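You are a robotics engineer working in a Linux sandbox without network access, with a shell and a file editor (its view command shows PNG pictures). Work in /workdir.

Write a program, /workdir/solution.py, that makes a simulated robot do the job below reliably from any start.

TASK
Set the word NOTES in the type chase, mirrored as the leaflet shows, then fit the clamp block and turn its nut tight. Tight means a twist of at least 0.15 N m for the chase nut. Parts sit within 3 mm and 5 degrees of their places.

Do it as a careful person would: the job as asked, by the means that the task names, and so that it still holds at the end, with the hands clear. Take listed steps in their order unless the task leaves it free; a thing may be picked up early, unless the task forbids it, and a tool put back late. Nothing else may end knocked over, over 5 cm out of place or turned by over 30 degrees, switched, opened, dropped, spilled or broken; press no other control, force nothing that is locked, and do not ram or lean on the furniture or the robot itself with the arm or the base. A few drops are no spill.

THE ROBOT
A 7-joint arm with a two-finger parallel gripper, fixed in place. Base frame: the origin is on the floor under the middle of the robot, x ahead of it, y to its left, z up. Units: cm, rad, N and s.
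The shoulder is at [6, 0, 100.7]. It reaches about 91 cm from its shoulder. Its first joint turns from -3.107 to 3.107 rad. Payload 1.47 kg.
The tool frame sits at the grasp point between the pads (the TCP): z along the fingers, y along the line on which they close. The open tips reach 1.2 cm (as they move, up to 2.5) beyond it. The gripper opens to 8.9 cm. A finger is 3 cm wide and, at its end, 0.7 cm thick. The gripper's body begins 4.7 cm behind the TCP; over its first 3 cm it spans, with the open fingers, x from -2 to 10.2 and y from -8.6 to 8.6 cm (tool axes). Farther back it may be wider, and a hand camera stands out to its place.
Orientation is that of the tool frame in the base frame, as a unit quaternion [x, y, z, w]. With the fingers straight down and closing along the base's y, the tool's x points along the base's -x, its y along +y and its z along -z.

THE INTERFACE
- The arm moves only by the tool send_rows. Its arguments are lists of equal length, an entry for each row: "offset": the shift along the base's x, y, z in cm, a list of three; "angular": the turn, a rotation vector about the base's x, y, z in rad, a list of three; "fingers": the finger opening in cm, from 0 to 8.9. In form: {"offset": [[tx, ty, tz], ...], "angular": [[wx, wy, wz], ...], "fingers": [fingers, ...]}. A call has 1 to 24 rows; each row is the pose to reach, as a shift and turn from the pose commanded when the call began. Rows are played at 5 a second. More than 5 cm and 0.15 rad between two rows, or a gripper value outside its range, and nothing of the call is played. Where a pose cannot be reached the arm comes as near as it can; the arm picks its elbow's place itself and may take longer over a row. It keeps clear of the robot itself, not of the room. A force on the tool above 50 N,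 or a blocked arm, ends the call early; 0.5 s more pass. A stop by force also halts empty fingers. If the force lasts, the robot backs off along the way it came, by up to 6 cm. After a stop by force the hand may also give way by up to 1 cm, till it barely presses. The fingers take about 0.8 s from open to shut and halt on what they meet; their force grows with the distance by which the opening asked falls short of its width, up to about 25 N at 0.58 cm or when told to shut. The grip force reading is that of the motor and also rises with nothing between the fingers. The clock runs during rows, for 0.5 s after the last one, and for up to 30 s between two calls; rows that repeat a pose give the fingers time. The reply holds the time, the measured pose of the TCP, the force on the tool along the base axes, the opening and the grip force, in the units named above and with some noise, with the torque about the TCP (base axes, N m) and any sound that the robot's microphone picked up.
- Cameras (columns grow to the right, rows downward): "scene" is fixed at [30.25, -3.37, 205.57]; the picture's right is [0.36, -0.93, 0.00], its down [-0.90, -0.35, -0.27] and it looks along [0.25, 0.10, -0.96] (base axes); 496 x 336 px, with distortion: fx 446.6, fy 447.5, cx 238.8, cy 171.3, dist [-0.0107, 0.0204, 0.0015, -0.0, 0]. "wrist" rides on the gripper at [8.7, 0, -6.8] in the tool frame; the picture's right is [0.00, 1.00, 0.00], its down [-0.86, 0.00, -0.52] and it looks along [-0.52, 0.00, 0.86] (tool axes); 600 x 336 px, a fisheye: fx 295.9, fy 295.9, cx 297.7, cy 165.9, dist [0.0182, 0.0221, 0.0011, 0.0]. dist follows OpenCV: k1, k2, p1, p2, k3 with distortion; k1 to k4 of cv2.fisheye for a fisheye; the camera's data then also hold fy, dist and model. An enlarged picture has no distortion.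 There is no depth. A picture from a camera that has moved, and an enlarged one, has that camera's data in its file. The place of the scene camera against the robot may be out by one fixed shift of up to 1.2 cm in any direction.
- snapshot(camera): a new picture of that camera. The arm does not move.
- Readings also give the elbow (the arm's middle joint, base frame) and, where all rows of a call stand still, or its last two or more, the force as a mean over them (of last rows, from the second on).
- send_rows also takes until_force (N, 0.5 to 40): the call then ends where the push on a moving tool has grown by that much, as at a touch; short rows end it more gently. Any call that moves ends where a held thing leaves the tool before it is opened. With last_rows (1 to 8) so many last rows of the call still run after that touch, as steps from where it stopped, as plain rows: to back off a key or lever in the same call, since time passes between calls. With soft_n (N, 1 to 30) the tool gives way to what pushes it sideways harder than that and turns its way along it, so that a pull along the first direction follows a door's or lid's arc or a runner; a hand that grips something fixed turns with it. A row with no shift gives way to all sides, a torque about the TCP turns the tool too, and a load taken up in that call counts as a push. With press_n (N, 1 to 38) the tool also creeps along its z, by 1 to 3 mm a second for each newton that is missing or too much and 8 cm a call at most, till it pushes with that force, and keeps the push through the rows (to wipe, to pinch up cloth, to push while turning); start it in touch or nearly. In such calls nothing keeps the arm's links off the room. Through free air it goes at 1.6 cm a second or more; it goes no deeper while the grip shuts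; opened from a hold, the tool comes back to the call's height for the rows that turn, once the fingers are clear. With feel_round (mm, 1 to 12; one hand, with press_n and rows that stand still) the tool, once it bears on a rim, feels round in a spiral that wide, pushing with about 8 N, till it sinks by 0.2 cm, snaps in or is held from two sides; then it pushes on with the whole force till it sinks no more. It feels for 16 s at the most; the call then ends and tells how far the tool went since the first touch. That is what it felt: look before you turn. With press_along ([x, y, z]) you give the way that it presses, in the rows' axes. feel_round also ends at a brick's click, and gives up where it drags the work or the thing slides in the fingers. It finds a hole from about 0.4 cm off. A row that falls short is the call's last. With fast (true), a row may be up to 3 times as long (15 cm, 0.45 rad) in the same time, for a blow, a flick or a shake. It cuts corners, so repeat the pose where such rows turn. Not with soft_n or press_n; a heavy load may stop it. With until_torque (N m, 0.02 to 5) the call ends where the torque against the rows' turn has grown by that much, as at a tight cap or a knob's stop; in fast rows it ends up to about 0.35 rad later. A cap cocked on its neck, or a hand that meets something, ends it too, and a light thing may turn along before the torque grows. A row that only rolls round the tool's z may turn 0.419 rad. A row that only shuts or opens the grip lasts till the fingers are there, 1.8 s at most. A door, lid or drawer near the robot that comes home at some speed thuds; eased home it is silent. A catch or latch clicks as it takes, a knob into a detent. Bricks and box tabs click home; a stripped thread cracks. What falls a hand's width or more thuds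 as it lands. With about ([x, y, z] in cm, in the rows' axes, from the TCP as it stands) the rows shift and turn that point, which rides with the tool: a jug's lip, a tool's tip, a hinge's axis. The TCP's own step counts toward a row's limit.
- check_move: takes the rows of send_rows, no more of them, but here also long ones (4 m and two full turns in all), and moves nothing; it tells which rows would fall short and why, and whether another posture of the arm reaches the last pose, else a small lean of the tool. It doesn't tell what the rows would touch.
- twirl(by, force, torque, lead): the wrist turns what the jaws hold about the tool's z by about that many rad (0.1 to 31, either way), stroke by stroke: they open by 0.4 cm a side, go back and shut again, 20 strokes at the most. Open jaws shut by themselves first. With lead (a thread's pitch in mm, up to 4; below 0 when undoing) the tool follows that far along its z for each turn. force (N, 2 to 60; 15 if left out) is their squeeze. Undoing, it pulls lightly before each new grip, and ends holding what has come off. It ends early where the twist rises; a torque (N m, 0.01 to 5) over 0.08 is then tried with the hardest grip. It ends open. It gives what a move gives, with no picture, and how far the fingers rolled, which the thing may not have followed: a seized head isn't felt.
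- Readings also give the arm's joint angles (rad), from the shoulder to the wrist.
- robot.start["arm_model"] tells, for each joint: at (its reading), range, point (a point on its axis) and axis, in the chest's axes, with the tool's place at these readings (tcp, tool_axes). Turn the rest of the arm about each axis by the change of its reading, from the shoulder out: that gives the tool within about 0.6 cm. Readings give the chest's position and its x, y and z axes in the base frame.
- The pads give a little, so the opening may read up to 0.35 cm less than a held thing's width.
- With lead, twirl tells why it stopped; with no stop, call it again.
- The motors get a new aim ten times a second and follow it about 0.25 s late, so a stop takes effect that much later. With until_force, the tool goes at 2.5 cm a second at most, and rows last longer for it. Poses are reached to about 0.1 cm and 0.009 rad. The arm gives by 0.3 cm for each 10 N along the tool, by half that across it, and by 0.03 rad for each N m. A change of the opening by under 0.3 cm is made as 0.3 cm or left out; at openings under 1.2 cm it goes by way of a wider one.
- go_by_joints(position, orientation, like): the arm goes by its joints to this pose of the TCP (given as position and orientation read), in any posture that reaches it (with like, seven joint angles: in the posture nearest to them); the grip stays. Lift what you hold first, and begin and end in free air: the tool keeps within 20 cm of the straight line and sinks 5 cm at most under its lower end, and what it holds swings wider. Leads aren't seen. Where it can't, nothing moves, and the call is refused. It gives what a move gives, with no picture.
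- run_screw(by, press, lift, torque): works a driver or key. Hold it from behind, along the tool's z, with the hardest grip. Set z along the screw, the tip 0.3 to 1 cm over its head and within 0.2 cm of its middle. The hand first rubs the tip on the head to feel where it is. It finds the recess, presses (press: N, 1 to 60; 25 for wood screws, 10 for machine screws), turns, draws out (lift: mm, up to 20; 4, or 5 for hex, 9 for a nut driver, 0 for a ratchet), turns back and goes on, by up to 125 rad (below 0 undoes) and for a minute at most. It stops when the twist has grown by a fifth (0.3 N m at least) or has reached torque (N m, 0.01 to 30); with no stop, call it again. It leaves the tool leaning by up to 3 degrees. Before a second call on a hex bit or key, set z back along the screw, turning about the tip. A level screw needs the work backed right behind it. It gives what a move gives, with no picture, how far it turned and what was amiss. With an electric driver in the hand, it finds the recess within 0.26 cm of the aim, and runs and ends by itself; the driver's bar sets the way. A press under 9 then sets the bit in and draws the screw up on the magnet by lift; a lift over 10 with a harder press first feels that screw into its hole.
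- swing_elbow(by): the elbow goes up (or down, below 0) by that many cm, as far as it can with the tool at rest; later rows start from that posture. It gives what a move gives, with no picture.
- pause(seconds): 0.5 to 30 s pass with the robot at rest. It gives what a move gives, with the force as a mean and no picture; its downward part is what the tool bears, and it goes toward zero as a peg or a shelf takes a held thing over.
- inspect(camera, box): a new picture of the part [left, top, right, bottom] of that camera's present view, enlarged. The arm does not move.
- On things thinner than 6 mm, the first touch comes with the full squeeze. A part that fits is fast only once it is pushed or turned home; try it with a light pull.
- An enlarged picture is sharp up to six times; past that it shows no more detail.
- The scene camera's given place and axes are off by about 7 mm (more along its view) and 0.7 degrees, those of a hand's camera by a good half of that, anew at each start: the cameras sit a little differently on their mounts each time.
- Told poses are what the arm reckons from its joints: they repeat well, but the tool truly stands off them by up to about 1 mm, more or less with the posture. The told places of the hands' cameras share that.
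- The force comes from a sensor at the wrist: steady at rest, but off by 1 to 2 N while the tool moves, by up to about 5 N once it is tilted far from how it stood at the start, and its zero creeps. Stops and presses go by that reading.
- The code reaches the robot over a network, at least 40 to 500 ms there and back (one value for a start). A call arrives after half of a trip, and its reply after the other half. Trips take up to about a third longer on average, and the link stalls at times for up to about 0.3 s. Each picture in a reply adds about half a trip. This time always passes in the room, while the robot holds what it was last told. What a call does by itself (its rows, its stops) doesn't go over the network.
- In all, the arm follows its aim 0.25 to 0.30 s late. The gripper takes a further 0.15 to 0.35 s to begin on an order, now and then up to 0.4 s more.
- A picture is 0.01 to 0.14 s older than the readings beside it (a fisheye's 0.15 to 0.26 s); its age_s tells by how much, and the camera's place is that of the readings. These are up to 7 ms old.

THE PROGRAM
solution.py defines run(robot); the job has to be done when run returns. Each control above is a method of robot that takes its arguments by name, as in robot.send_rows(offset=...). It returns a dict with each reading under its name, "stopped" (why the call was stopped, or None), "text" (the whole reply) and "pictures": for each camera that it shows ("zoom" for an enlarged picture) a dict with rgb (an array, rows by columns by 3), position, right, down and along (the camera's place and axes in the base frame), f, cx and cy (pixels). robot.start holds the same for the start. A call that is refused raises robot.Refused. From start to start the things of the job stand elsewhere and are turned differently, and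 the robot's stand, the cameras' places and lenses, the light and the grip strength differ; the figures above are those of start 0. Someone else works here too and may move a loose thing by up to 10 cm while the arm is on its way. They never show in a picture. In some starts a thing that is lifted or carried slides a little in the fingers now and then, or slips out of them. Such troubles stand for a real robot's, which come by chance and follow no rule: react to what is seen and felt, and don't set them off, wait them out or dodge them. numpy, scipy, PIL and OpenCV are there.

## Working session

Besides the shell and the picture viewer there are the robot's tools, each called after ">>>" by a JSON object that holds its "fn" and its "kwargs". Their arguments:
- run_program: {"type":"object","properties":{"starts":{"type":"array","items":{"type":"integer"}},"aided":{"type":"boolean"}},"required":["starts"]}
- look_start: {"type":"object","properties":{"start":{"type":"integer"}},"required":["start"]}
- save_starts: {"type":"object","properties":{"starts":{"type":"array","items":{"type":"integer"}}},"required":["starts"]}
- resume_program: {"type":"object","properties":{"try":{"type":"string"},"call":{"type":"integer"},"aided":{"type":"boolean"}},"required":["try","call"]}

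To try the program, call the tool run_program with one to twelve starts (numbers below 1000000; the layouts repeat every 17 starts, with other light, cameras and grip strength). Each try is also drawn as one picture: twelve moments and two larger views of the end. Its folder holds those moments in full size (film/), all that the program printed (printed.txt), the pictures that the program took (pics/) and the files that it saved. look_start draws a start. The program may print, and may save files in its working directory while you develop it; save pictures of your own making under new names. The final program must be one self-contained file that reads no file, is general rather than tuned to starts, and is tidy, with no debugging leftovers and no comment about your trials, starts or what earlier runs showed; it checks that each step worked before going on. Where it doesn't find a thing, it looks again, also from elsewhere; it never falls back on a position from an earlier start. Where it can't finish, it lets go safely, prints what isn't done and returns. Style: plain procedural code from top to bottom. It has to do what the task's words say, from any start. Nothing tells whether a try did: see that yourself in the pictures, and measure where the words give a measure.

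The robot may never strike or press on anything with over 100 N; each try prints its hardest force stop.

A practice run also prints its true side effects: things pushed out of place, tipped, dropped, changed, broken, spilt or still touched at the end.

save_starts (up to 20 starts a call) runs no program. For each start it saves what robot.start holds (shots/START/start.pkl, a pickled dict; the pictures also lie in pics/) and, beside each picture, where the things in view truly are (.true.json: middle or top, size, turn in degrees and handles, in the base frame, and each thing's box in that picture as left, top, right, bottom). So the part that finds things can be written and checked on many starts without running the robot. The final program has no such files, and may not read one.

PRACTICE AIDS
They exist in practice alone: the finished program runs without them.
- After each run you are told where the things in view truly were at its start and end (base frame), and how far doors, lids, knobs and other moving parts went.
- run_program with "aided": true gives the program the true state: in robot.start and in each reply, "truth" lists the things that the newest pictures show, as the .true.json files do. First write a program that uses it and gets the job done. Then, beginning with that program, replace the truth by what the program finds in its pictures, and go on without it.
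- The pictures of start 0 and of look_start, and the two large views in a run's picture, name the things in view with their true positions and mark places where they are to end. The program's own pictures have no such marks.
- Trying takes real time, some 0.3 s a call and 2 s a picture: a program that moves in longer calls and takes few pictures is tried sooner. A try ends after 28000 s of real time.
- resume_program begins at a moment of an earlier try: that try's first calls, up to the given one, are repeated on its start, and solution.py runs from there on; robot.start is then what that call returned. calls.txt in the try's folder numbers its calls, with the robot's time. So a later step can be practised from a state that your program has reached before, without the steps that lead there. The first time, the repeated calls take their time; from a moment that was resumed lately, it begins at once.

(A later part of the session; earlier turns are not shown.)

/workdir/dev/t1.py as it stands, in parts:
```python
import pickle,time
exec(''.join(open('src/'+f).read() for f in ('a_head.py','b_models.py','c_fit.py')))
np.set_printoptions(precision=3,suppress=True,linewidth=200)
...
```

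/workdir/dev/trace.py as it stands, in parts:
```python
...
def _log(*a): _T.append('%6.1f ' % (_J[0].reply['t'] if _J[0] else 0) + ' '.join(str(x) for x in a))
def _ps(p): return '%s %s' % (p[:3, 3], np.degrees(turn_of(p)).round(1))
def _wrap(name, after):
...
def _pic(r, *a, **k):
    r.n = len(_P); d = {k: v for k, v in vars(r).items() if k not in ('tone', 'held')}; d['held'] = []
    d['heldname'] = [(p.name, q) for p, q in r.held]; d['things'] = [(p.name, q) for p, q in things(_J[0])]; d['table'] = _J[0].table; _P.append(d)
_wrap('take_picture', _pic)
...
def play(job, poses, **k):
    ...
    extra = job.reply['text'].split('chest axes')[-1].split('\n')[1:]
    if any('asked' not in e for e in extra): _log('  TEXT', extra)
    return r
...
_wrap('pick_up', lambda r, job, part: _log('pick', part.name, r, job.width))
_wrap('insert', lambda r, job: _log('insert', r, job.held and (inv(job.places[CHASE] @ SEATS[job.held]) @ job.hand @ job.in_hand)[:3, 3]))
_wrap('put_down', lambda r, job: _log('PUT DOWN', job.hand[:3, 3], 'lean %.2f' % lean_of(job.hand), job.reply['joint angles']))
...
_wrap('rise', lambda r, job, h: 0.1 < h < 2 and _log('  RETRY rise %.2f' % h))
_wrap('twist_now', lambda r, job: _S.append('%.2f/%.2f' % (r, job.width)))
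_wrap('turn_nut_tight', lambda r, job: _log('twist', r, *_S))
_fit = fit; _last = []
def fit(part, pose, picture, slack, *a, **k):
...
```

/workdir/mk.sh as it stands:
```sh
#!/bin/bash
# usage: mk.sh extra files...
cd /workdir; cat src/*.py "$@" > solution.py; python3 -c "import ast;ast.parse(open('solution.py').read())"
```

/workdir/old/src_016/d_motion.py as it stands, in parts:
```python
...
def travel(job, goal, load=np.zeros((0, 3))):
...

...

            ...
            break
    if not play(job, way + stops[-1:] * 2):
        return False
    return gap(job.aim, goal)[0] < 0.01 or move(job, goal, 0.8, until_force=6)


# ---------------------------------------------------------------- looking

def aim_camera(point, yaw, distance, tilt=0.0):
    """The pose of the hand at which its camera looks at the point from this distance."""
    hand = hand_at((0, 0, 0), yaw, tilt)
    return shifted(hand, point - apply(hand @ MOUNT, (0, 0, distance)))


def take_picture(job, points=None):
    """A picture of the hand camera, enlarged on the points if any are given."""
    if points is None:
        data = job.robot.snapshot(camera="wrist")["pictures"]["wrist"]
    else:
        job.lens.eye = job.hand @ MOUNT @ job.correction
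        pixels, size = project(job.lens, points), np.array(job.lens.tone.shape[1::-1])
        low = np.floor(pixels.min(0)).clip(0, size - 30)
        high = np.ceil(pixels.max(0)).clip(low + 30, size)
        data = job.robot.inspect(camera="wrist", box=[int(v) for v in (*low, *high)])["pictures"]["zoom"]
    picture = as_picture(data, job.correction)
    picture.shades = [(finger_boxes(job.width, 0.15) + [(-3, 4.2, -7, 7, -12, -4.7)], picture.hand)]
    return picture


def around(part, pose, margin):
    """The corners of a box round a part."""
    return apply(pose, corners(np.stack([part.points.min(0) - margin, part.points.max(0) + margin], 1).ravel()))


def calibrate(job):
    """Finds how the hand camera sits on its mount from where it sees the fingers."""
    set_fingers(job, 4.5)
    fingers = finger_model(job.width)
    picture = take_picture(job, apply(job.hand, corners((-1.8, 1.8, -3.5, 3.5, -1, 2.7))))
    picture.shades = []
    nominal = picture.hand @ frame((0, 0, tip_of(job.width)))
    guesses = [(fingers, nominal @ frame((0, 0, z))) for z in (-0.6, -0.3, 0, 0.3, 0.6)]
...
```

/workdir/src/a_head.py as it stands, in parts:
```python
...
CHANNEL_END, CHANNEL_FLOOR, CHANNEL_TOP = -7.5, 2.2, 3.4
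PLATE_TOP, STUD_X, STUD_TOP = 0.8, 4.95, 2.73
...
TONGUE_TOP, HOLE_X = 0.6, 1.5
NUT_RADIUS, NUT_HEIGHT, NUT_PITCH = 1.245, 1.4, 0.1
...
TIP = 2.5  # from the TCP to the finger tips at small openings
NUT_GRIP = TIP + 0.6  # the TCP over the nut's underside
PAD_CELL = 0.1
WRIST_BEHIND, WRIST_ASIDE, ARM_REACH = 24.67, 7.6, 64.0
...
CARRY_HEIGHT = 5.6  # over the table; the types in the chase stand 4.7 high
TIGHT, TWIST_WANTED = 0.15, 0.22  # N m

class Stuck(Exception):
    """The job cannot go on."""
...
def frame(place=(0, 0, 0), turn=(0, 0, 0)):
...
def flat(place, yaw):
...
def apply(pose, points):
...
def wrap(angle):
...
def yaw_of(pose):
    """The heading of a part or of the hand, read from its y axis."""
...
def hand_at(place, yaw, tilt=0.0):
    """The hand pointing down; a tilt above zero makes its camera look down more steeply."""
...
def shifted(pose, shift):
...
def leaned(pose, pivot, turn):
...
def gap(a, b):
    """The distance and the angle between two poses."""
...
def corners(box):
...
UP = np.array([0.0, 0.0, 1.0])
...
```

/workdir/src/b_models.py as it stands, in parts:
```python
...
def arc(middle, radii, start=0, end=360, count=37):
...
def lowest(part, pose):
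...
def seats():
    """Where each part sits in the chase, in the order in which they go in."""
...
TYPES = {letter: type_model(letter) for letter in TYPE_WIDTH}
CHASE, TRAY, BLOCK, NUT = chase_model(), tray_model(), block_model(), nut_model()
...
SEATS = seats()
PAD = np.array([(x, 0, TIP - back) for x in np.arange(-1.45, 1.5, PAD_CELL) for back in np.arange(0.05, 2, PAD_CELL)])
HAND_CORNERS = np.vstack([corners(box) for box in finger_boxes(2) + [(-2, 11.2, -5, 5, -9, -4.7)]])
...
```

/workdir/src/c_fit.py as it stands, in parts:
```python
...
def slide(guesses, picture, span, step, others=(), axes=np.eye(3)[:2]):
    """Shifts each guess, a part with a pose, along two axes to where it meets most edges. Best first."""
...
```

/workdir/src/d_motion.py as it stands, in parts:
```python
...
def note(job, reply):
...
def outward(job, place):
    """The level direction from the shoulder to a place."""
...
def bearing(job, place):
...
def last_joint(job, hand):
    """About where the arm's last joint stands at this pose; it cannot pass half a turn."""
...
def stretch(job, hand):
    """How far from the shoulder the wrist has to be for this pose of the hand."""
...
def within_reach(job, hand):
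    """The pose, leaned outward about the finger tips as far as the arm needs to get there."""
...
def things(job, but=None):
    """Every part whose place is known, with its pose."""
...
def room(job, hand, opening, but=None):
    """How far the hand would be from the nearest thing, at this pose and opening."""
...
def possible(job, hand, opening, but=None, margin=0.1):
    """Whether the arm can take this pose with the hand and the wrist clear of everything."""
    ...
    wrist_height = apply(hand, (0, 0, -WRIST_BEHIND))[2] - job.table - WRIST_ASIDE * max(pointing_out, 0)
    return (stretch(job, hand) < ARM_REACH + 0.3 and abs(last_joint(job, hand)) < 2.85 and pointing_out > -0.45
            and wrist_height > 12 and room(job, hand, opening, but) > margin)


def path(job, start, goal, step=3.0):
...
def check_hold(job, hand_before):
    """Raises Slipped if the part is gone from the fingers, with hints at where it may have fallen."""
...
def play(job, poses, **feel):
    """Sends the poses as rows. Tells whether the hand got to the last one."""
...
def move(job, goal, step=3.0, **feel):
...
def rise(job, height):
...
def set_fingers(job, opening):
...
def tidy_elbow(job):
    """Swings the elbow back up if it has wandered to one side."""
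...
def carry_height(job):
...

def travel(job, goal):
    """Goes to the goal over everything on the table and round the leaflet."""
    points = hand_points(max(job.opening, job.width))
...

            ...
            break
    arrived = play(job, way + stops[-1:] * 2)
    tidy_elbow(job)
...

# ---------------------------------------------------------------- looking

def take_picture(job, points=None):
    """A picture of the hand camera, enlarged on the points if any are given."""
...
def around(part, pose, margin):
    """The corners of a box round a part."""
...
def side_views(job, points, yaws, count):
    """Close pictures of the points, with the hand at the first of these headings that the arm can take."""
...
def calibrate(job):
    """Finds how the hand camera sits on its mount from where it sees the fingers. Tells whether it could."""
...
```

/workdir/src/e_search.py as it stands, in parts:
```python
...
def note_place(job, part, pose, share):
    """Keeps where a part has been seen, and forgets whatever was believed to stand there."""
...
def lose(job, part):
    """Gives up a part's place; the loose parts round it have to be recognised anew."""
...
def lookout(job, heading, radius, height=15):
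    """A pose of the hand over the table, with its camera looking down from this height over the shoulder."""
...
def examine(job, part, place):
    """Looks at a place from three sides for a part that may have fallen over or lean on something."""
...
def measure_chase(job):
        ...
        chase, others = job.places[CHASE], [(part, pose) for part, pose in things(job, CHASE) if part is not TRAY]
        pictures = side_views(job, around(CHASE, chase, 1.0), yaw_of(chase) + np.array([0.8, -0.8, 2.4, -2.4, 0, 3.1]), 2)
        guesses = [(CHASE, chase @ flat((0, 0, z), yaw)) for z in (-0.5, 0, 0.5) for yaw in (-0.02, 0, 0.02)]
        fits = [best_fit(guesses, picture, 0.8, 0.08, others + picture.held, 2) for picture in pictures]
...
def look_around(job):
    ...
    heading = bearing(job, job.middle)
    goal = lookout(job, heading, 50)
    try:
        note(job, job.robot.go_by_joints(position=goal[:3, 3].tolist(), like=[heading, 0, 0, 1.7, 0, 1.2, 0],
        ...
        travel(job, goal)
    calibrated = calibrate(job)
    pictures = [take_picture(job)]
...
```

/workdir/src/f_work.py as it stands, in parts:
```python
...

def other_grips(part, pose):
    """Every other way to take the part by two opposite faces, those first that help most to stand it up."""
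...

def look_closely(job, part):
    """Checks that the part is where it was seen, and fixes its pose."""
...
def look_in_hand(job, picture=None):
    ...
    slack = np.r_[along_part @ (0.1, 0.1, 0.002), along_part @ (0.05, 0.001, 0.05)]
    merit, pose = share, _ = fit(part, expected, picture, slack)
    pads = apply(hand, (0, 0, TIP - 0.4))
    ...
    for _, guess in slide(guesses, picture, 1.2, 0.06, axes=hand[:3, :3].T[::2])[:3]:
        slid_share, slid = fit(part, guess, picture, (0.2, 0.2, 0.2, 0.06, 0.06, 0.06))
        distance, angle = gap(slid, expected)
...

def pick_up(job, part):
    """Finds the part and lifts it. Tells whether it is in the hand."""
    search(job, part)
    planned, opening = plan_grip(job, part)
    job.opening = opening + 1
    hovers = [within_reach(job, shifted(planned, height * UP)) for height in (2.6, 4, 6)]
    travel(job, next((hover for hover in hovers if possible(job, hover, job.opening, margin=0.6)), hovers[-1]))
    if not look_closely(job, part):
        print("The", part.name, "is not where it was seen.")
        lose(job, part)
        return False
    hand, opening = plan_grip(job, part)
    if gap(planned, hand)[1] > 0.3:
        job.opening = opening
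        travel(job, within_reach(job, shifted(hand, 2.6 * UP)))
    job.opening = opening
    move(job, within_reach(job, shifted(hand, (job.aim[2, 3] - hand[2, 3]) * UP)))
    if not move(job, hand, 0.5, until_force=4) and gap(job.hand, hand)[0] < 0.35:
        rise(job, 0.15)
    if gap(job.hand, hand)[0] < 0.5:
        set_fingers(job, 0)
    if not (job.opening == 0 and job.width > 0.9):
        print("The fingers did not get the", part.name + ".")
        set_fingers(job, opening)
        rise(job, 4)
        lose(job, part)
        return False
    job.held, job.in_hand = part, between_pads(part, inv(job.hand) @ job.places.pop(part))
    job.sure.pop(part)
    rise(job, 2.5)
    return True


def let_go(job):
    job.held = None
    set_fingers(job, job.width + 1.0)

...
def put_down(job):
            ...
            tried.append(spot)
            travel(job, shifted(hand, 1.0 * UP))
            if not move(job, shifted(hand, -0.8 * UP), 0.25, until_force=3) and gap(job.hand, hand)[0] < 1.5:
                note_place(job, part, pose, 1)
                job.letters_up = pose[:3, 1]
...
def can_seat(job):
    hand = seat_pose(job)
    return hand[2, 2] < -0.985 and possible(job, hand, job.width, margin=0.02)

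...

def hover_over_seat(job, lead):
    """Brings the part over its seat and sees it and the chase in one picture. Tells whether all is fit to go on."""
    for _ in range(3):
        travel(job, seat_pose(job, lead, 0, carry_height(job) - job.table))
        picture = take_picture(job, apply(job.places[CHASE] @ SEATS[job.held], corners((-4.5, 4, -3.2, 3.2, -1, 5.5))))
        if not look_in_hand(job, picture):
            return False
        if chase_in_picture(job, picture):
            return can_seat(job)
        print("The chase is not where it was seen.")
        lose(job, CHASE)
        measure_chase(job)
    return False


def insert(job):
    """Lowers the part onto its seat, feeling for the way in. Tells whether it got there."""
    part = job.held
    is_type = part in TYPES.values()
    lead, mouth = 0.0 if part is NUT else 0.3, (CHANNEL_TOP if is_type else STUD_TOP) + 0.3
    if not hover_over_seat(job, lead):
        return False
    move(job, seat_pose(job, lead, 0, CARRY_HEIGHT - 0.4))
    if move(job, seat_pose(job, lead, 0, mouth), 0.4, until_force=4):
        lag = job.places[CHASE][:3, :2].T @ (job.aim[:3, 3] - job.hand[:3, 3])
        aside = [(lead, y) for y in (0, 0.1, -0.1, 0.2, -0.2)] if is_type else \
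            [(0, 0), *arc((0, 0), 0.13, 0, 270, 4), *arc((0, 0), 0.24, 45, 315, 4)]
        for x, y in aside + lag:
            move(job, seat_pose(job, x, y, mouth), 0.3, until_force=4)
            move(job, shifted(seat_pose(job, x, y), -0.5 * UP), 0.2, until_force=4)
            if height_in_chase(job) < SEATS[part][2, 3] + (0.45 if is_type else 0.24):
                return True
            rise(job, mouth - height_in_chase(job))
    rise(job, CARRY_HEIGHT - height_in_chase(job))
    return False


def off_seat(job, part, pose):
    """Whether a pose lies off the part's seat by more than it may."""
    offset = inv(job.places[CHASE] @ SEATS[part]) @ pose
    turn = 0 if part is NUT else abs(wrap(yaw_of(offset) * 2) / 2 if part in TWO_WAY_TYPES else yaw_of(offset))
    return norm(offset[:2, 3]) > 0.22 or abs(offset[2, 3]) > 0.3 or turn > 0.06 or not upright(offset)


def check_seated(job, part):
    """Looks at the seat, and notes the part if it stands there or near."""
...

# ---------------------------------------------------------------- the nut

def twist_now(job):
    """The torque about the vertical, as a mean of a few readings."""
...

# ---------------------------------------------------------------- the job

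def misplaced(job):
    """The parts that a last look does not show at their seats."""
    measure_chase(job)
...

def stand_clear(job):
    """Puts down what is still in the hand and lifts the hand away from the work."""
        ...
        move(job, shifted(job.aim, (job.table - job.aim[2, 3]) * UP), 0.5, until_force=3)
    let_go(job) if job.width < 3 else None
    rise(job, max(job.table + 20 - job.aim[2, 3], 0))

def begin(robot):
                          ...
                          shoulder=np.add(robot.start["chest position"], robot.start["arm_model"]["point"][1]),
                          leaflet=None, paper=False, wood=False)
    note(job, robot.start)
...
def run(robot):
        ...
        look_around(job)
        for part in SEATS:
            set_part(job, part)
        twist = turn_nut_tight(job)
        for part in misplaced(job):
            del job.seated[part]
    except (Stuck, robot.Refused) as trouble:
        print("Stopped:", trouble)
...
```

>>> {"fn": "resume_program", "kwargs": {"try": "017_start25", "call": 88}}

```text
start 25: the program crashed; ended at 271 s after 48 calls; force stops 0; side effects: none; picture: runs/018_start25/film.png
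truly, at the start (base frame, cm): letter s type middle [76.1, 12.4, 75.7], turned -96.0 degrees; letter e type middle [70.8, 25.5, 75.7], turned -96.0 degrees; letter t type middle [77.1, 22.4, 75.7], turned -96.0 degrees; letter o type middle [69.8, 15.6, 75.7], turned -96.0 degrees; letter n type middle [69.3, 10.6, 75.7], turned -96.0 degrees; clamp block middle [72.2, -30.9, 75.5], turned -46.0 degrees; chase nut middle [54.2, -14.4, 74.7], turned -84.0 degrees
truly, at the end (base frame, cm): letter s type middle [70.8, -0.1, 77.6], turned -90.0 degrees; letter e type middle [70.8, -1.5, 77.6], turned -90.0 degrees; letter t type middle [60.6, 39.6, 75.2], turned 36.0 degrees; letter o type middle [69.8, 15.6, 75.7], turned -96.0 degrees; letter n type middle [69.3, 10.6, 75.7], turned -96.0 degrees; clamp block middle [72.2, -30.9, 75.5], turned -46.0 degrees; chase nut middle [54.2, -14.4, 74.7], turned -84.0 degrees
start 156.2 [60.92 39.07 79.94] [3.054, -1.471, -1.655, 1.11, -1.215, 1.44, -1.201] None | []
up 157.7 [60.9  39.04 83.96] [3.063, -1.414, -1.625, 1.082, -1.178, 1.497, -1.201] None | []
False
left 158.5 [60.89 39.04 83.93] [3.063, -1.414, -1.625, 1.084, -1.178, 1.497, -1.201] None | []
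still 159.9 [60.89 39.04 83.93] [3.063, -1.414, -1.625, 1.084, -1.178, 1.497, -1.201] None | []
True
hub 162.2 [48.35 30.11 92.  ] [2.613, -1.164, -1.438, 1.834, -1.15, 1.581, -0.857] None | []
joints 165.5 [48.37 30.14 91.97] [0.532, 0.213, 0.093, 1.918, -0.023, 1.014, -1.567] None | []
joints 168.1 [ 37.73  -9.86 105.13] [-0.3, -1.063, 0.0, 2.845, -0.002, 0.7, 0.007] None | []
joints 172.2 [47.76 31.03 92.06] [0.621, 0.209, 0.017, 1.92, -0.003, 1.011, 2.787] None | []
joints 179.2 [ 47.78 -30.93  92.01] [-0.62, 0.211, -0.017, 1.918, 0.0, 1.014, -2.78] None | []
joints 182.6 [ 35.36  36.96 105.18] [0.216, -0.545, 0.646, 2.468, 0.665, 0.525, -0.482] None | []
0.5 12.200000000000017 [0.08 0.08 0.08 0.08 0.08 0.08 0.09 0.09 0.09 0.09 0.08 0.09] [0.01 0.01 0.  ] [0.05 0.06 0.08]
3 39.599999999999994 [0.09 0.1  0.09 0.1  0.09 0.09 0.08 0.09 0.09 0.09 0.09 0.09] [0.01 0.01 0.  ] [0.07 0.06 0.06]
rows 29.100000000000023 [0.01 0.01 0.  ] t: 270.8
position: [35.39, 36.95, 105.18]
orientation: [0.852, 0.411, 0.291, -0.141]
wrist_force: [0.5, -0.3, 0.2]
mean force: [0.47, -0.23, 0.26]
moment: [-0.02, 0.06, 0.09]
grip_width: 2.96
grasp_force: 0.1
joint angles: [0.216, -0.543, 0.644, 2.466, 0.665, 0.527, -0.483]
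elbow: [-6.01, 0.57, 127.99]
joints allow a turn about the tool's z of: [1.571, -3.84]
chest position: [-0.0, 0.01, 100.69]
chest axes: [[1.0, 0.0, 0.0], [0.0, 1.0, 0.0], [0.0, 0.0, 1.0]]
Traceback (most recent call last):
  File "solution.py", line 1509, in run
    print(r[1].keys(), r[1]['t'] - r[0]['t'])
                       ~~~~^^^^^
KeyError: 't'
```

```bash
cd /workdir; cat > dev/x2.py <<'E'

def run(robot):
    np.set_printoptions(precision=2, suppress=True, linewidth=200)
    job = SimpleNamespace(robot=robot, opening=0, held=None, places={}, seated={}, shoulder=np.array([6, 0, 100.7]), table=74, leaflet=None)
    note(job, robot.pause(seconds=.5)); job.aim = job.hand
    def sh(s): print(s, job.reply['t'], job.hand[:3, 3], job.width, job.reply['grasp_force'], job.reply['wrist_force'], job.reply['stopped'])
    sh('start')
    for k in range(5):
        move(job, shifted(job.aim, (0, 0, -.8)), .8, until_force=6); sh('down')
E
./mk.sh dev/x2.py
```

```text
(no output)
```

>>> {"fn": "resume_program", "kwargs": {"try": "017_start29", "call": 103}}

```text
start 29: the program ran to its end; ended at 192 s after 6 calls; force stops 0; side effects: none; picture: runs/019_start29/film.png
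truly, at the start (base frame, cm): letter s type middle [51.4, 23.6, 75.7], turned -95.0 degrees; letter e type middle [45.9, 36.6, 75.7], turned -95.0 degrees; letter t type middle [52.3, 33.6, 75.7], turned -95.0 degrees; letter o type middle [45.1, 26.7, 75.7], turned -95.0 degrees; letter n type middle [44.6, 21.7, 75.7], turned -95.0 degrees; clamp block middle [51.3, 4.7, 75.5], turned -56.0 degrees; chase nut middle [62.4, -17.5, 74.7], turned 110.0 degrees; letter m type middle [45.5, 31.6, 75.7], turned -95.0 degrees; letter h type middle [51.9, 28.6, 75.7], turned -95.0 degrees; type tray middle [48.6, 28.9, 74.5], turned -95.0 degrees; type chase middle [60.8, 3.0, 75.8], turned -90.0 degrees
truly, at the end (base frame, cm): letter s type middle [60.8, 9.9, 77.6], turned -90.0 degrees; letter e type middle [60.8, 8.5, 77.6], turned -90.0 degrees; letter t type middle [48.8, -15.0, 75.2], turned -109.0 degrees; letter o type middle [45.1, 26.7, 75.7], turned -95.0 degrees; letter n type middle [44.6, 21.7, 75.7], turned -95.0 degrees; clamp block middle [51.3, 4.7, 75.5], turned -56.0 degrees; chase nut middle [62.4, -17.5, 74.7], turned 110.0 degrees; type chase middle [60.8, 3.0, 75.8], turned -90.0 degrees; leaflet middle [81.4, 8.9, 87.3], turned -74.0 degrees; letter h type middle [51.9, 28.6, 75.7], turned -95.0 degrees
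start 184.6 [ 48.7  -15.84  83.63] 1.89 24.0 [-0.9, 0.0, -0.4] None
down 186.0 [ 48.72 -15.83  82.82] 1.89 24.1 [-0.5, 0.0, -0.4] None
down 187.4 [ 48.73 -15.87  82.04] 1.89 23.9 [-0.6, 0.3, -0.2] None
down 188.8 [ 48.75 -15.87  81.22] 0.0 18.6 [-0.8, 0.2, 0.3] stopped in row 3: the held thing left the tool; the commanded pose is now the measured one
down 190.2 [ 48.78 -15.85  80.45] 0.0 18.5 [-0.5, 0.1, -0.1] None
down 191.6 [ 48.76 -15.86  79.62] 0.0 18.3 [-0.7, 0.0, 0.3] None
```

```bash
cd /workdir; awk '($2>211 && $2<218) || ($2>280 && $2<293) || ($2>345 && $2<357)' runs/017_start29/calls.txt | tr '\n' ';'; grep -v "stops so far" runs/017_start29/trace.txt | awk '($1>281 && $1<291) || ($1>346 && $1<356)' | cut -c1-200; python3 dev/v1.py /tmp/a.png 3 440 017_start29:45 017_start29:55 017_start29:64
```

```text
118 212.6 s send_rows;119 212.8 s inspect;120 215.6 s send_rows;121 217.4 s send_rows;141 280.3 s send_rows;142 282.0 s send_rows;143 282.1 s inspect;144 289.4 s send_rows;145 290.7 s send_rows;146 292.6 s send_rows;167 345.1 s send_rows;168 346.8 s send_rows;169 346.9 s inspect;170 351.7 s send_rows;171 352.7 s swing_elbow;172 353.8 s send_rows;173 355.0 s send_rows;174 356.9 s send_rows; 282.0 pick type T True 1.89
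 282.0   SLID p54 [0.58 0.93 0.97 0.86] [ 0.29  0.06 -0.6 ] [ 0.6 25.   0.2] 1.89
 282.0 CANNOT SEAT 0.89 -0.05371201869839126
 290.7 SLIP stopped in row 4: the held thing left the tool; the commanded pose is now the measured one 0.0 dict_values([[array([ 50.04, -14.77,  80.38])]])
 346.8 pick type T True 1.92
 346.8   hand p63 [0.97 0.99 0.99 0.98] [-0.06  0.01 -0.17] [ 0.5  0.  -0.1] 1.92
 346.8 CANNOT SEAT 1.07 0.0
 351.7   PLAY short None [2.79 0.92] [-0.6, -0.6, -0.3] [1.625, -1.614, -1.356, 2.117, 1.616, -1.314, -3.065]
 352.7   ELBOW [1.625, -1.614, -1.356, 2.117, 1.616, -1.314, -3.065] [12.68, -29.0, 100.6] -> [1.627, -1.611, -1.358, 2.114, 1.62, -1.314, -3.065] [12.68, -29.0, 100.6] [0.03 0.  ]
 353.8   PLAY short None [7.14 0.92] [-0.4, -0.5, -0.1] [1.641, -1.672, -1.326, 2.115, 1.581, -1.37, -3.063]
 355.0 SLIP stopped in row 3: the held thing left the tool; the commanded pose is now the measured one 0.0 dict_values([[array([ 49.36, -14.14,  80.9 ])]])
```

View /tmp/a.png

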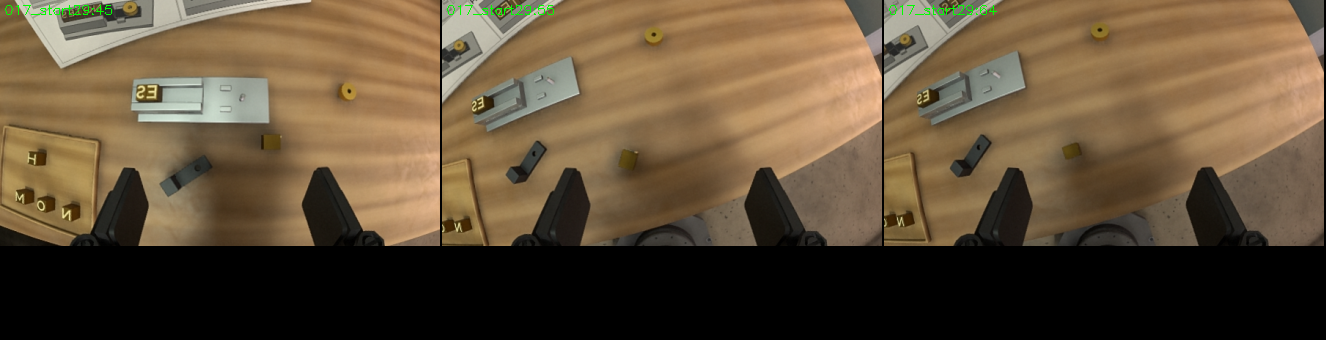

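```bash
cd /workdir; mkdir -p old/src_017; cp src/*.py old/src_017/; python3 - <<'E'
import re
def sub(f, a, b):
    s = open(f).read(); assert s.count(a) == 1, (f, a, s.count(a)); open(f, 'w').write(s.replace(a, b))
def between(f, a, b, new):
    s = open(f).read(); i = s.index(a); j = s.index(b, i) if b else len(s); open(f, 'w').write(s[:i] + new + s[j:])
A, D, S, W = 'src/a_head.py', 'src/d_motion.py', 'src/e_search.py', 'src/f_work.py'
sub(A, 'TIGHT, TWIST_WANTED = 0.15, 0.22  # N m', '''HUB_RADIUS, HUB_HEIGHT = 52, 18  # where the arm changes its posture: from the shoulder, and over the table
TIGHT, TWIST_ENOUGH = 0.15, 0.24  # N m''')
sub(D, '''    return (stretch(job, hand) < ARM_REACH + 0.3 and abs(last_joint(job, hand)) < 2.85 and pointing_out > -0.45
            and wrist_height > 12 and room(job, hand, opening, but) > margin)''',
'''    return (stretch(job, hand) < ARM_REACH + 0.3 and abs(last_joint(job, hand)) < 2.85
            and pointing_out > -0.45 and wrist_height > 12
            and not any(np.less(gap(hand, missed), (7, 0.2)).all() for missed in job.out_of_reach)
            and room(job, hand, opening, but) > margin)''')
sub(D, 'def travel(job, goal):\n', 'def glide(job, goal):\n')
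between(D, '    arrived = play(job, way + stops[-1:] * 2)', '# ---------------------------------------------------------------- looking', '''    if not play(job, way + stops[-1:] * 2):
        return False
    tidy_elbow(job)
    return gap(job.aim, goal)[0] < 0.05 or move(job, goal, 0.8, until_force=6)


def is_high(job, hand):
    return hand[2, 3] > job.table + HUB_HEIGHT - 2


def hub(job, hand):
    """The pose in free air, high over the near part of the table, from which the arm goes out to this one."""
    beyond = norm(hand[:2, 3] - job.shoulder[:2]) - HUB_RADIUS
    if is_high(job, hand):
        return shifted(hand, -max(beyond, 0) * outward(job, hand[:3, 3]))
    place = hand[:3, 3] - beyond * outward(job, hand[:3, 3])
    return hand_at((*place[:2], job.table + HUB_HEIGHT), yaw_of(hand))


def go_by_joints(job, goal):
    """Goes through free air to the goal, in the posture with the elbow up, if the arm can."""
    before, like = job.hand, [bearing(job, goal[:3, 3]), 0, 0, 1.9, 0, 1, last_joint(job, goal)]
    try:
        note(job, job.robot.go_by_joints(position=goal[:3, 3].tolist(), like=like,
                                         orientation=Rotation.from_matrix(goal[:3, :3]).as_quat().tolist()))
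    except job.robot.Refused:
        return
    job.aim = job.hand if job.reply["stopped"] else goal
    check_hold(job, before)


def travel(job, goal):
    """Goes to the goal, taking a new posture where the upper arm could roll over. Tells whether it got there."""
    _, arm_lean, arm_roll = job.reply["joint angles"][:3]
    for new_posture in (is_high(job, goal) or arm_lean < 0.1 or abs(arm_roll) > 0.9, True):
        if new_posture:
            glide(job, hub(job, job.aim))
            if is_high(job, job.hand):
                go_by_joints(job, hub(job, goal))
        if glide(job, goal):
            return True
        if job.reply["stopped"]:
            return False
    job.out_of_reach.append(goal)
    return False


''')
between(S, '''    goal = lookout(job, heading, 50)
''', '    calibrated = calibrate(job)', '    travel(job, lookout(job, heading, 50))\n')
sub(S, '''        pictures = side_views(job, around(CHASE, chase, 1.0), yaw_of(chase) + np.array([0.8, -0.8, 2.4, -2.4, 0, 3.1]), 2)
''', '''        yaws = yaw_of(chase) + np.array([0.8, -0.8, 2.4, -2.4, 0, 3.1])
        pictures = side_views(job, around(CHASE, chase, 1.0), yaws, 2)
''')

between(W, 'def other_grips(', 'def look_closely(', '''def other_grips(job, part, pose):
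    """Every other way to take the part by two opposite faces, those first that help most to stand it up."""
    low, high = np.array(part.boxes[0][0::2]), np.array(part.boxes[0][1::2])
    shifts = [frame((aside, 0, depth - TIP))
              for aside, depth in product(np.arange(-2.1, 2.2, 0.3), np.arange(-0.9, 1.1, 0.15))]
    middle, floor, grips = apply(pose, part.middle), lowest(part, pose), []
    if part is NUT:
        sides = [(pose @ flat((0, 0, 0), spin), 1) for spin in np.arange(8) * np.pi / 8]
    else:
        sides = [(pose, axis) for axis in range(3)]
    for (spun, axis), sign, tilt in product(sides, (1, -1), (0, 0.25, -0.25, 0.5, -0.5, 0.8, 1.12)):
        x, y, z = sign * spun[:3, axis]
        if abs(z) > (0.2 if part is NUT else 0.6):
            continue
        centred = hand_at(middle, np.arctan2(-x, y)) @ frame(turn=(-np.arcsin(z), 0, 0)) @ frame(turn=(0, tilt, 0))
        for hand in centred @ shifts if stretch(job, centred) < ARM_REACH + 3 else ():
            pad = apply(inv(spun) @ hand, PAD)
            area = ((pad > low) & (pad < high)).all(1).sum() * PAD_CELL ** 2
            if area > 0.2 and apply(hand, HAND_CORNERS)[:, 2].min() > floor + 0.25:
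                cost = (20 * best_rest(part, inv(hand) @ spun)[0] + 2 / min(area, 2) + 0.7 * abs(tilt) + 3 * abs(z)
                        + 0.3 * abs(apply(inv(hand), middle)[0]))
                grips.append((cost, hand, high[axis] - low[axis] + (0.28 if part is NUT else 0)))
    return [grip[1:] for grip in sorted(grips, key=lambda grip: grip[0]) if grip[0] < np.inf]


def plan_grip(job, part):
    """The pose of the hand and the opening for taking the part."""
    for find_grips in (seating_grips, other_grips):
        grips = find_grips(job, part, job.places[part])
        for (spare, margin), (hand, width) in product(((1.1, 0.15), (0.5, 0.04)), grips):
            if possible(job, hand, width + spare, margin=margin):
                return hand, width + spare
    raise Stuck("there is no room to take the " + part.name)


''')
between(W, '    merit, pose = share, _ = fit(', '        slid_share, slid', '''    share, pose = fit(part, expected, picture, slack)
    merit, pads = share, apply(hand, (0, 0, TIP - 0.4))
    starts = []
    for turns in ([0], np.arange(-0.6, 0.61, 0.05)):
        guesses = [(part, leaned(expected, pads, turn * hand[:3, 1])) for turn in turns]
        starts += slide(guesses, picture, 1.2, 0.06, axes=hand[:3, :3].T[::2])[:3]
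    for _, guess in starts:
''')
between(W, 'def pick_up(', 'def let_go(', '''def pick_up(job, part):
    """Checks the part's place from close by and lifts it. Tells whether it is in the hand."""
    planned, opening = plan_grip(job, part)
    job.opening = opening + 1
    hovers = [within_reach(job, shifted(planned, height * UP)) for height in (2.6, 4, 6)]
    if not travel(job, next((hover for hover in hovers if possible(job, hover, job.opening, margin=0.6)), hovers[-1])):
        return False
    if not look_closely(job, part):
        print("The", part.name, "is not where it was seen.")
        lose(job, part)
        return False
    hand, opening = plan_grip(job, part)
    job.opening = opening
    if gap(planned, hand)[1] > 0.3 and not travel(job, within_reach(job, shifted(hand, 2.6 * UP))):
        return False
    move(job, within_reach(job, shifted(hand, (job.aim[2, 3] - hand[2, 3]) * UP)))
    if not move(job, hand, 0.4, until_force=4):
        if not job.reply["stopped"]:
            job.out_of_reach.append(hand)
        elif gap(job.hand, hand)[0] < 0.35:
            rise(job, 0.15)
    if gap(job.hand, hand)[0] < 0.5:
        set_fingers(job, 0)
    if not (job.opening == 0 and job.width > 0.9):
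        print("The fingers did not get the", part.name + ".")
        set_fingers(job, opening)
        rise(job, 4)
        lose(job, part)
        return False
    job.held, job.in_hand = part, between_pads(part, inv(job.hand) @ job.places.pop(part))
    job.sure.pop(part)
    rise(job, 2.5)
    return True


''')
sub(W, '''            travel(job, shifted(hand, 1.0 * UP))
            if not move(job, shifted(hand, -0.8 * UP), 0.25, until_force=3) and gap(job.hand, hand)[0] < 1.5:
''', '''            if travel(job, shifted(hand, 1.0 * UP)):
                move(job, shifted(hand, -0.8 * UP), 0.15, until_force=3)
            if job.reply["stopped"] and gap(job.hand, hand)[0] < 1.5:
''')
sub(W, '''    hand = seat_pose(job)
    return hand[2, 2] < -0.985 and possible(job, hand, job.width, margin=0.02)''',
'''    """Whether the part lies in the hand so that it can be let go at its seat, or just short of it."""
    hand = seat_pose(job, 0.1, 0, SEATS[job.held][2, 3] + 0.2)
    return hand[2, 2] < -0.985 and possible(job, hand, job.width, margin=0.02)''')
between(W, 'def hover_over_seat(', 'def off_seat(', '''def hover_over_seat(job, lead):
    """Brings the part over its seat and sees it and the chase in one picture. Tells whether all is fit to go on."""
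    for _ in range(3):
        if not travel(job, seat_pose(job, lead, 0, carry_height(job) - job.table)):
            return False
        seat = job.places[CHASE] @ SEATS[job.held]
        picture = take_picture(job, apply(seat, corners((-4.5, 4, -3.2, 3.2, -1, 5.5))))
        if not look_in_hand(job, picture):
            return False
        if chase_in_picture(job, picture):
            return can_seat(job)
        print("The chase is not where it was seen.")
        lose(job, CHASE)
        measure_chase(job)
    return False


def push_home(job, lead):
    """Slides a type along the channel until it meets the end or the type before it."""
    rise(job, 0.06)
    move(job, shifted(job.aim, -(lead + 0.35) * job.places[CHASE][:3, 0]), 0.06, until_force=2.5)


def insert(job):
    """Lowers the part onto its seat, feeling for the way in. Tells whether it got there."""
    part = job.held
    if part in TYPES.values():
        lead, mouth, deep_enough = 0.3, CHANNEL_TOP + 0.3, 0.45
        offsets = [(lead, y) for y in (0, 0.1, -0.1, 0.2, -0.2)] + [(0.9, y) for y in (0, 0.12, -0.12)]
    else:
        lead, mouth, deep_enough = (0.0, STUD_TOP + 0.3, 0.3) if part is NUT else (0.3, STUD_TOP + 0.3, 0.5)
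        offsets = [(0, 0), *arc((0, 0), 0.13, 0, 270, 4), *arc((0, 0), 0.24, 45, 315, 4)]
    if not hover_over_seat(job, lead):
        return False
    move(job, seat_pose(job, lead, 0, CARRY_HEIGHT - 0.4))
    move(job, seat_pose(job, lead, 0, mouth + 0.2), 0.3, until_force=4)
    lag = job.places[CHASE][:3, :2].T @ (job.aim[:3, 3] - job.hand[:3, 3])
    for x, y in offsets + lag:
        if height_in_chase(job) > mouth + 0.4:
            rise(job, 0.3)
        move(job, seat_pose(job, x, y, max(mouth, height_in_chase(job) - 0.25)), 0.3, until_force=4)
        move(job, shifted(seat_pose(job, x, y), -0.5 * UP), 0.12, until_force=4)
        if height_in_chase(job) < SEATS[part][2, 3] + deep_enough:
            if part in TYPES.values():
                push_home(job, x)
            return True
        rise(job, max(mouth - height_in_chase(job), 0.2))
    rise(job, CARRY_HEIGHT - height_in_chase(job))
    return False


''')
between(W, 'def check_seated(', '# ---------------------------------------------------------------- the nut', '''def seen_at_seat(job, part, seat, picture):
    """The part's pose if the picture shows it at this seat of the chase, else None."""
    others = [(other, pose) for other, pose in things(job, part) if other is not TRAY]
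    pose = slide([(part, job.places[CHASE] @ seat)], picture, 0.5, 0.06, others)[0][1]
    share, pose = fit(part, pose, picture, (0.2, 0.2, 0.02, 0, 0, 0 if part is NUT else 0.05), others)
    return pose if share > 0.55 and not off_seat(part, inv(job.places[CHASE] @ seat) @ pose) else None


def look_again(job, part):
    """Looks for a part that does not show at its seat, first there and from all sides."""
    place = apply(job.places[CHASE] @ SEATS[part], part.middle)
    lose(job, part)
    examine(job, part, place)
    if part not in job.sure:
        job.hints[part] = [place]


def leave_at_seat(job):
    """Lets go of the part and checks that it has stayed at its seat."""
    part = job.held
    let_go(job)
    rise(job, 3.0)
    picture = take_picture(job, around(part, job.places[CHASE] @ SEATS[part], 2.5))
    chase_in_picture(job, picture)
    pose = seen_at_seat(job, part, SEATS[part], picture)
    if pose is None:
        look_again(job, part)
    else:
        note_place(job, part, pose, 1)


def set_part(job, part):
    """Gets one part to its seat, wherever and however it lies."""
    job.letters_up = job.places[TRAY][:3, 1]
    for _ in range(24):
        try:
            if CHASE not in job.sure:
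                measure_chase(job)
            search(job, part)
            if not off_seat(part, inv(job.places[CHASE] @ SEATS[part]) @ job.places[part]):
                job.seated[part] = inv(job.places[CHASE]) @ job.places.pop(part)
                return
            if not pick_up(job, part):
                continue
            if not (look_in_hand(job) and can_seat(job)):
                put_down(job)
            elif insert(job):
                leave_at_seat(job)
            else:
                print("The", part.name, "did not go in; it is taken anew.")
                put_down(job)
                measure_chase(job)
        except Slipped:
            print("The", part.name, "has slipped out of the fingers.")
            set_fingers(job, 3)
            lose(job, part)
    raise Stuck("the " + part.name + " would not go in")


def misplaced(job):
    """The parts that have been set but that a new look at the chase does not show at their seats."""
    measure_chase(job)
    chase = job.places[CHASE]
    pictures = side_views(job, around(CHASE, chase, 1.0), yaw_of(chase) + np.array([0, 3.1, 0.8, -0.8]), 2)
    return [part for part, seat in job.seated.items()
            if all(seen_at_seat(job, part, seat, picture) is None for picture in pictures)]


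def set_word(job):
    """Sets the types from the closed end of the chase on, and sets anew any that a look at the row finds amiss."""
    for _ in range(3):
        for part in SEATS:
            if part in TYPES.values() and part not in job.seated:
                set_part(job, part)
        amiss = misplaced(job)
        if not amiss:
            return
        for part in amiss:
            del job.seated[part]
            look_again(job, part)
    raise Stuck("the types do not stay in their places")


''')
sub(W, '''def off_seat(job, part, pose):
    """Whether a pose lies off the part's seat by more than it may."""
    offset = inv(job.places[CHASE] @ SEATS[part]) @ pose
''', '''def off_seat(part, offset):
    """Whether a part that lies off its seat by this much is out of place."""
''')
sub(W, "abs(offset[2, 3]) > 0.3", "abs(offset[2, 3]) > 0.45")
between(W, 'def twist_now(', '# ---------------------------------------------------------------- the job', '''def twist_now(job, count):
    """The torque about the vertical, as a mean of so many readings."""
    return np.mean([job.robot.pause(seconds=0.5)["moment"][2] for _ in range(count)])


def on_nut(nut, roll):
    """The pose of the hand round the nut, rolled clockwise and as far down as the nut has run."""
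    return nut.top @ frame((0, 0, NUT_PITCH * min(nut.turned / (2 * np.pi), 7)), (0, 0, roll))


def free_roll(job, nut, sign):
    """How far the hand can roll this way round the nut."""
    rolls = sign * np.arange(0, 1.6, 0.04)
    blocked = [not possible(job, shifted(on_nut(nut, roll), -0.6 * UP), 3.0, NUT, 0.05) for roll in rolls[1:]]
    return rolls[(blocked + [True]).index(True)]


def roll_back(job, nut):
    """Opens the fingers and rolls back by a whole number of the nut's eight flats."""
    back = nut.roll - (nut.roll - nut.first) // (np.pi / 4) * (np.pi / 4)
    set_fingers(job, 3.0)
    play(job, [on_nut(nut, roll) for roll in np.linspace(nut.roll, back, 9)[1:]] + [on_nut(nut, back)] * 2)
    nut.roll = back


def roll_on(job, nut, roll, **feel):
    """Turns the nut on until the hand has this roll. Tells whether it got there."""
    rolls = np.linspace(nut.roll, roll, int((roll - nut.roll) / 0.2) + 2)[1:]
    sunk = [frame((0, 0, NUT_PITCH * (roll - nut.roll) / (2 * np.pi))) for roll in rolls]
    poses = [on_nut(nut, roll) @ down for roll, down in zip(rolls, sunk)]
    arrived = play(job, poses if feel else poses * 2, **feel)
    reached = wrap(yaw_of(nut.top) - yaw_of(job.aim))
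    nut.roll, nut.turned = reached, nut.turned + reached - nut.roll
    return arrived


def grip_nut(job):
    set_fingers(job, 0)
    if job.width < 2:
        raise Stuck("the nut has come off the stud")


def tighten(job, nut):
    """Turns on in small steps until the twist is ample or begins to pry the fingers open. Gives the twist."""
    roll_back(job, nut)
    at_rest, limit, twists = twist_now(job, 3), min(nut.last, nut.roll + 0.6), [0.0] * 3
    grip_nut(job)
    across_flats = job.width
    while nut.roll < limit and job.width < across_flats + 0.07 and np.mean(twists[-3:]) < TWIST_ENOUGH:
        if not roll_on(job, nut, nut.roll + 0.035):
            break
        twists.append(twist_now(job, 3) - at_rest)
        across_flats = min(across_flats, job.width)
    return np.convolve(twists, np.ones(2) / 2, "valid").max()


def turn_nut_tight(job):
    """Runs the nut down in strokes and tightens it. Gives the twist that it took."""
    stud = job.places[CHASE] @ flat((*job.seated[NUT][:2, 3], SEATS[NUT][2, 3]), 0)
    nut = SimpleNamespace(top=hand_at(apply(stud, (0, 0, NUT_GRIP)), nut_heading(job)), roll=0.0, turned=0.0)
    nut.first, nut.last = free_roll(job, nut, -1), free_roll(job, nut, 1)
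    job.opening, twist, tightenings = 3.4, 0.0, 0
    if not (travel(job, shifted(nut.top, 3 * UP)) and move(job, nut.top, 0.4, until_force=4)):
        raise Stuck("the fingers cannot get round the nut")
    while nut.turned < 10 * 2 * np.pi and twist < TIGHT + 0.02 and tightenings < 6:
        roll_back(job, nut)
        grip_nut(job)
        if not roll_on(job, nut, nut.last, until_torque=0.1):
            twist, tightenings = max(twist, tighten(job, nut)), tightenings + 1
    let_go(job)
    rise(job, 4)
    job.seated[NUT] = frame((STUD_X, 0, SEATS[BLOCK][2, 3] + TONGUE_TOP))
    return twist


''')
between(W, 'def misplaced(job):\n    """The parts that a last look', 'def stand_clear(', '')
sub(W, '''    let_go(job) if job.width < 3 else None
''', '''    if job.opening == 0:
        let_go(job)
''')
sub(W, '''                          leaflet=None, paper=False, wood=False)''', '''                          leaflet=None, paper=False, wood=False, out_of_reach=[])''')
sub(W, '''        for part in SEATS:
            set_part(job, part)
        twist''', '''        set_word(job)
        set_part(job, BLOCK)
        set_part(job, NUT)
        twist''')
sub(W, "except (Stuck, robot.Refused) as trouble", "except (Stuck, Slipped, robot.Refused) as trouble")
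E
python3 - <<'E'
s=open('/workdir/dev/trace.py').read()
s=s.replace("""    if any('asked' not in e for e in extra): _log('  TEXT', extra)""","""    extra = [e for e in extra if 'asked' not in e and 'stops so far' not in e]
    if extra: _log('  TEXT', extra)""")
s=s.replace("d['table'] = _J[0].table;","d['table'] = _J[0].table; d['leaflet'] = _J[0].leaflet, getattr(_J[0], 'leaflet_half', 0); d['t'] = _J[0].reply['t'];")
s=s.replace("_wrap('twist_now', lambda r, job: _S.append('%.2f/%.2f' % (r, job.width)))\n_wrap('turn_nut_tight', lambda r, job: _log('twist', r, *_S))",
"_wrap('twist_now', lambda r, job, n: _S.append('%.2f/%.2f' % (r, job.width)))\ndef _tg(r, job, nut): _log('twist %.3f turns %.2f' % (r, nut.turned / 6.283), *_S); del _S[:]\n_wrap('tighten', _tg)\n_wrap('misplaced', lambda r, job: _log('MISPLACED' if r else 'all there', [p.name for p in r]))\n_wrap('go_by_joints', lambda r, job, g: _log('  joints' if gap(g, job.hand)[0] < .5 else '  JOINTS FAILED', job.reply['joint angles']))\n_wrap('travel', lambda r, job, g: r or _log('TRAVEL FAILED', _ps(g), job.reply['stopped']))\n_sas = seen_at_seat\ndef seen_at_seat(job, part, seat, pic):\n    del _last[:]; r = _sas(job, part, seat, pic); _log('  seat' if r is not None else '  NOT AT SEAT', 'p%d' % pic.n, part.name, np.round(_last, 2), r is not None and _ps(inv(job.places[CHASE] @ SEATS[part]) @ r)); return r")
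s=s.replace("_wrap('insert', lambda r, job: _log('insert', r,","_wrap('insert', lambda r, job: _log('insert', r,")
open('/workdir/dev/trace.py','w').write(s)
E
cat > dev/tr.sh <<'E'
#!/bin/bash
# compact trace; third argument "all" keeps routine lines
if [ "$3" = all ]; then grep -v "best_fit\|  hand p\|  chase p\|  joints\|ELBOW\|  seat p" /workdir/runs/$1*/trace.txt | cut -c1-${2:-200}
else grep -v "best_fit\|  hand p\|  chase p\|  joints\|ELBOW\|  seat p\| cal \|tray \|pick .* True\|insert True\|seated \|all there" /workdir/runs/$1*/trace.txt | cut -c1-${2:-200}; fi
E
./mk.sh dev/trace.py; grep -n "def insert" -A32 src/f_work.py | sed -n 8,33p
```

```text
263-        lead, mouth, deep_enough = (0.0, STUD_TOP + 0.3, 0.3) if part is NUT else (0.3, STUD_TOP + 0.3, 0.5)
264-        offsets = [(0, 0), *arc((0, 0), 0.13, 0, 270, 4), *arc((0, 0), 0.24, 45, 315, 4)]
265-    if not hover_over_seat(job, lead):
266-        return False
267-    move(job, seat_pose(job, lead, 0, CARRY_HEIGHT - 0.4))
268-    move(job, seat_pose(job, lead, 0, mouth + 0.2), 0.3, until_force=4)
269-    lag = job.places[CHASE][:3, :2].T @ (job.aim[:3, 3] - job.hand[:3, 3])
270-    for x, y in offsets + lag:
271-        if height_in_chase(job) > mouth + 0.4:
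272-            rise(job, 0.3)
273-        move(job, seat_pose(job, x, y, max(mouth, height_in_chase(job) - 0.25)), 0.3, until_force=4)
274-        move(job, shifted(seat_pose(job, x, y), -0.5 * UP), 0.12, until_force=4)
275-        if height_in_chase(job) < SEATS[part][2, 3] + deep_enough:
276-            if part in TYPES.values():
277-                push_home(job, x)
278-            return True
279-        rise(job, max(mouth - height_in_chase(job), 0.2))
280-    rise(job, CARRY_HEIGHT - height_in_chase(job))
281-    return False
282-
283-
284-def off_seat(part, offset):
285-    """Whether a part that lies off its seat by this much is out of place."""
286-    turn = 0 if part is NUT else abs(wrap(yaw_of(offset) * 2) / 2 if part in TWO_WAY_TYPES else yaw_of(offset))
287-    return norm(offset[:2, 3]) > 0.22 or abs(offset[2, 3]) > 0.45 or turn > 0.06 or not upright(offset)
288-
```

```bash
cd /workdir; cat > dev/ed.py <<'E'
def sub(f, a, b):
    s = open(f).read(); assert s.count(a) == 1, (f, a, s.count(a)); open(f, 'w').write(s.replace(a, b))
def between(f, a, b, new):
    s = open(f).read(); i = s.index(a); j = s.index(b, i) if b else len(s); open(f, 'w').write(s[:i] + new + s[j:])
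A, B, C, D, S, W = ('/workdir/src/%s.py' % n for n in ('a_head', 'b_models', 'c_fit', 'd_motion', 'e_search', 'f_work'))
T = '/workdir/dev/trace.py'
E
python3 - <<'E'
exec(open('/workdir/dev/ed.py').read())
between(W, '        lead, mouth, deep_enough = (0.0, STUD_TOP', '    rise(job, CARRY_HEIGHT - height_in_chase(job))', '''        lead, mouth, deep_enough = (0.0, STUD_TOP + 0.3, 0.3) if part is NUT else (0.3, STUD_TOP + 0.3, 0.24)
        offsets = [(0, 0), *arc((0, 0), 0.13, 0, 270, 4), *arc((0, 0), 0.24, 45, 315, 4)]
    if not hover_over_seat(job, lead):
        return False
    move(job, seat_pose(job, lead, 0, CARRY_HEIGHT - 0.4))
    if not move(job, seat_pose(job, lead, 0, mouth), 0.3, until_force=4):
        mouth = height_in_chase(job) + 0.3
        rise(job, 0.3)
    lag = job.places[CHASE][:3, :2].T @ (job.aim[:3, 3] - job.hand[:3, 3])
    for x, y in offsets + lag:
        move(job, seat_pose(job, x, y, mouth), 0.3, until_force=4)
        move(job, shifted(seat_pose(job, x, y), -0.5 * UP), 0.12, until_force=4)
        if height_in_chase(job) < SEATS[part][2, 3] + deep_enough:
            if part in TYPES.values():
                push_home(job, x)
            return True
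        rise(job, mouth - height_in_chase(job))
''')
E
./mk.sh dev/trace.py
```

```text
(no output)
```

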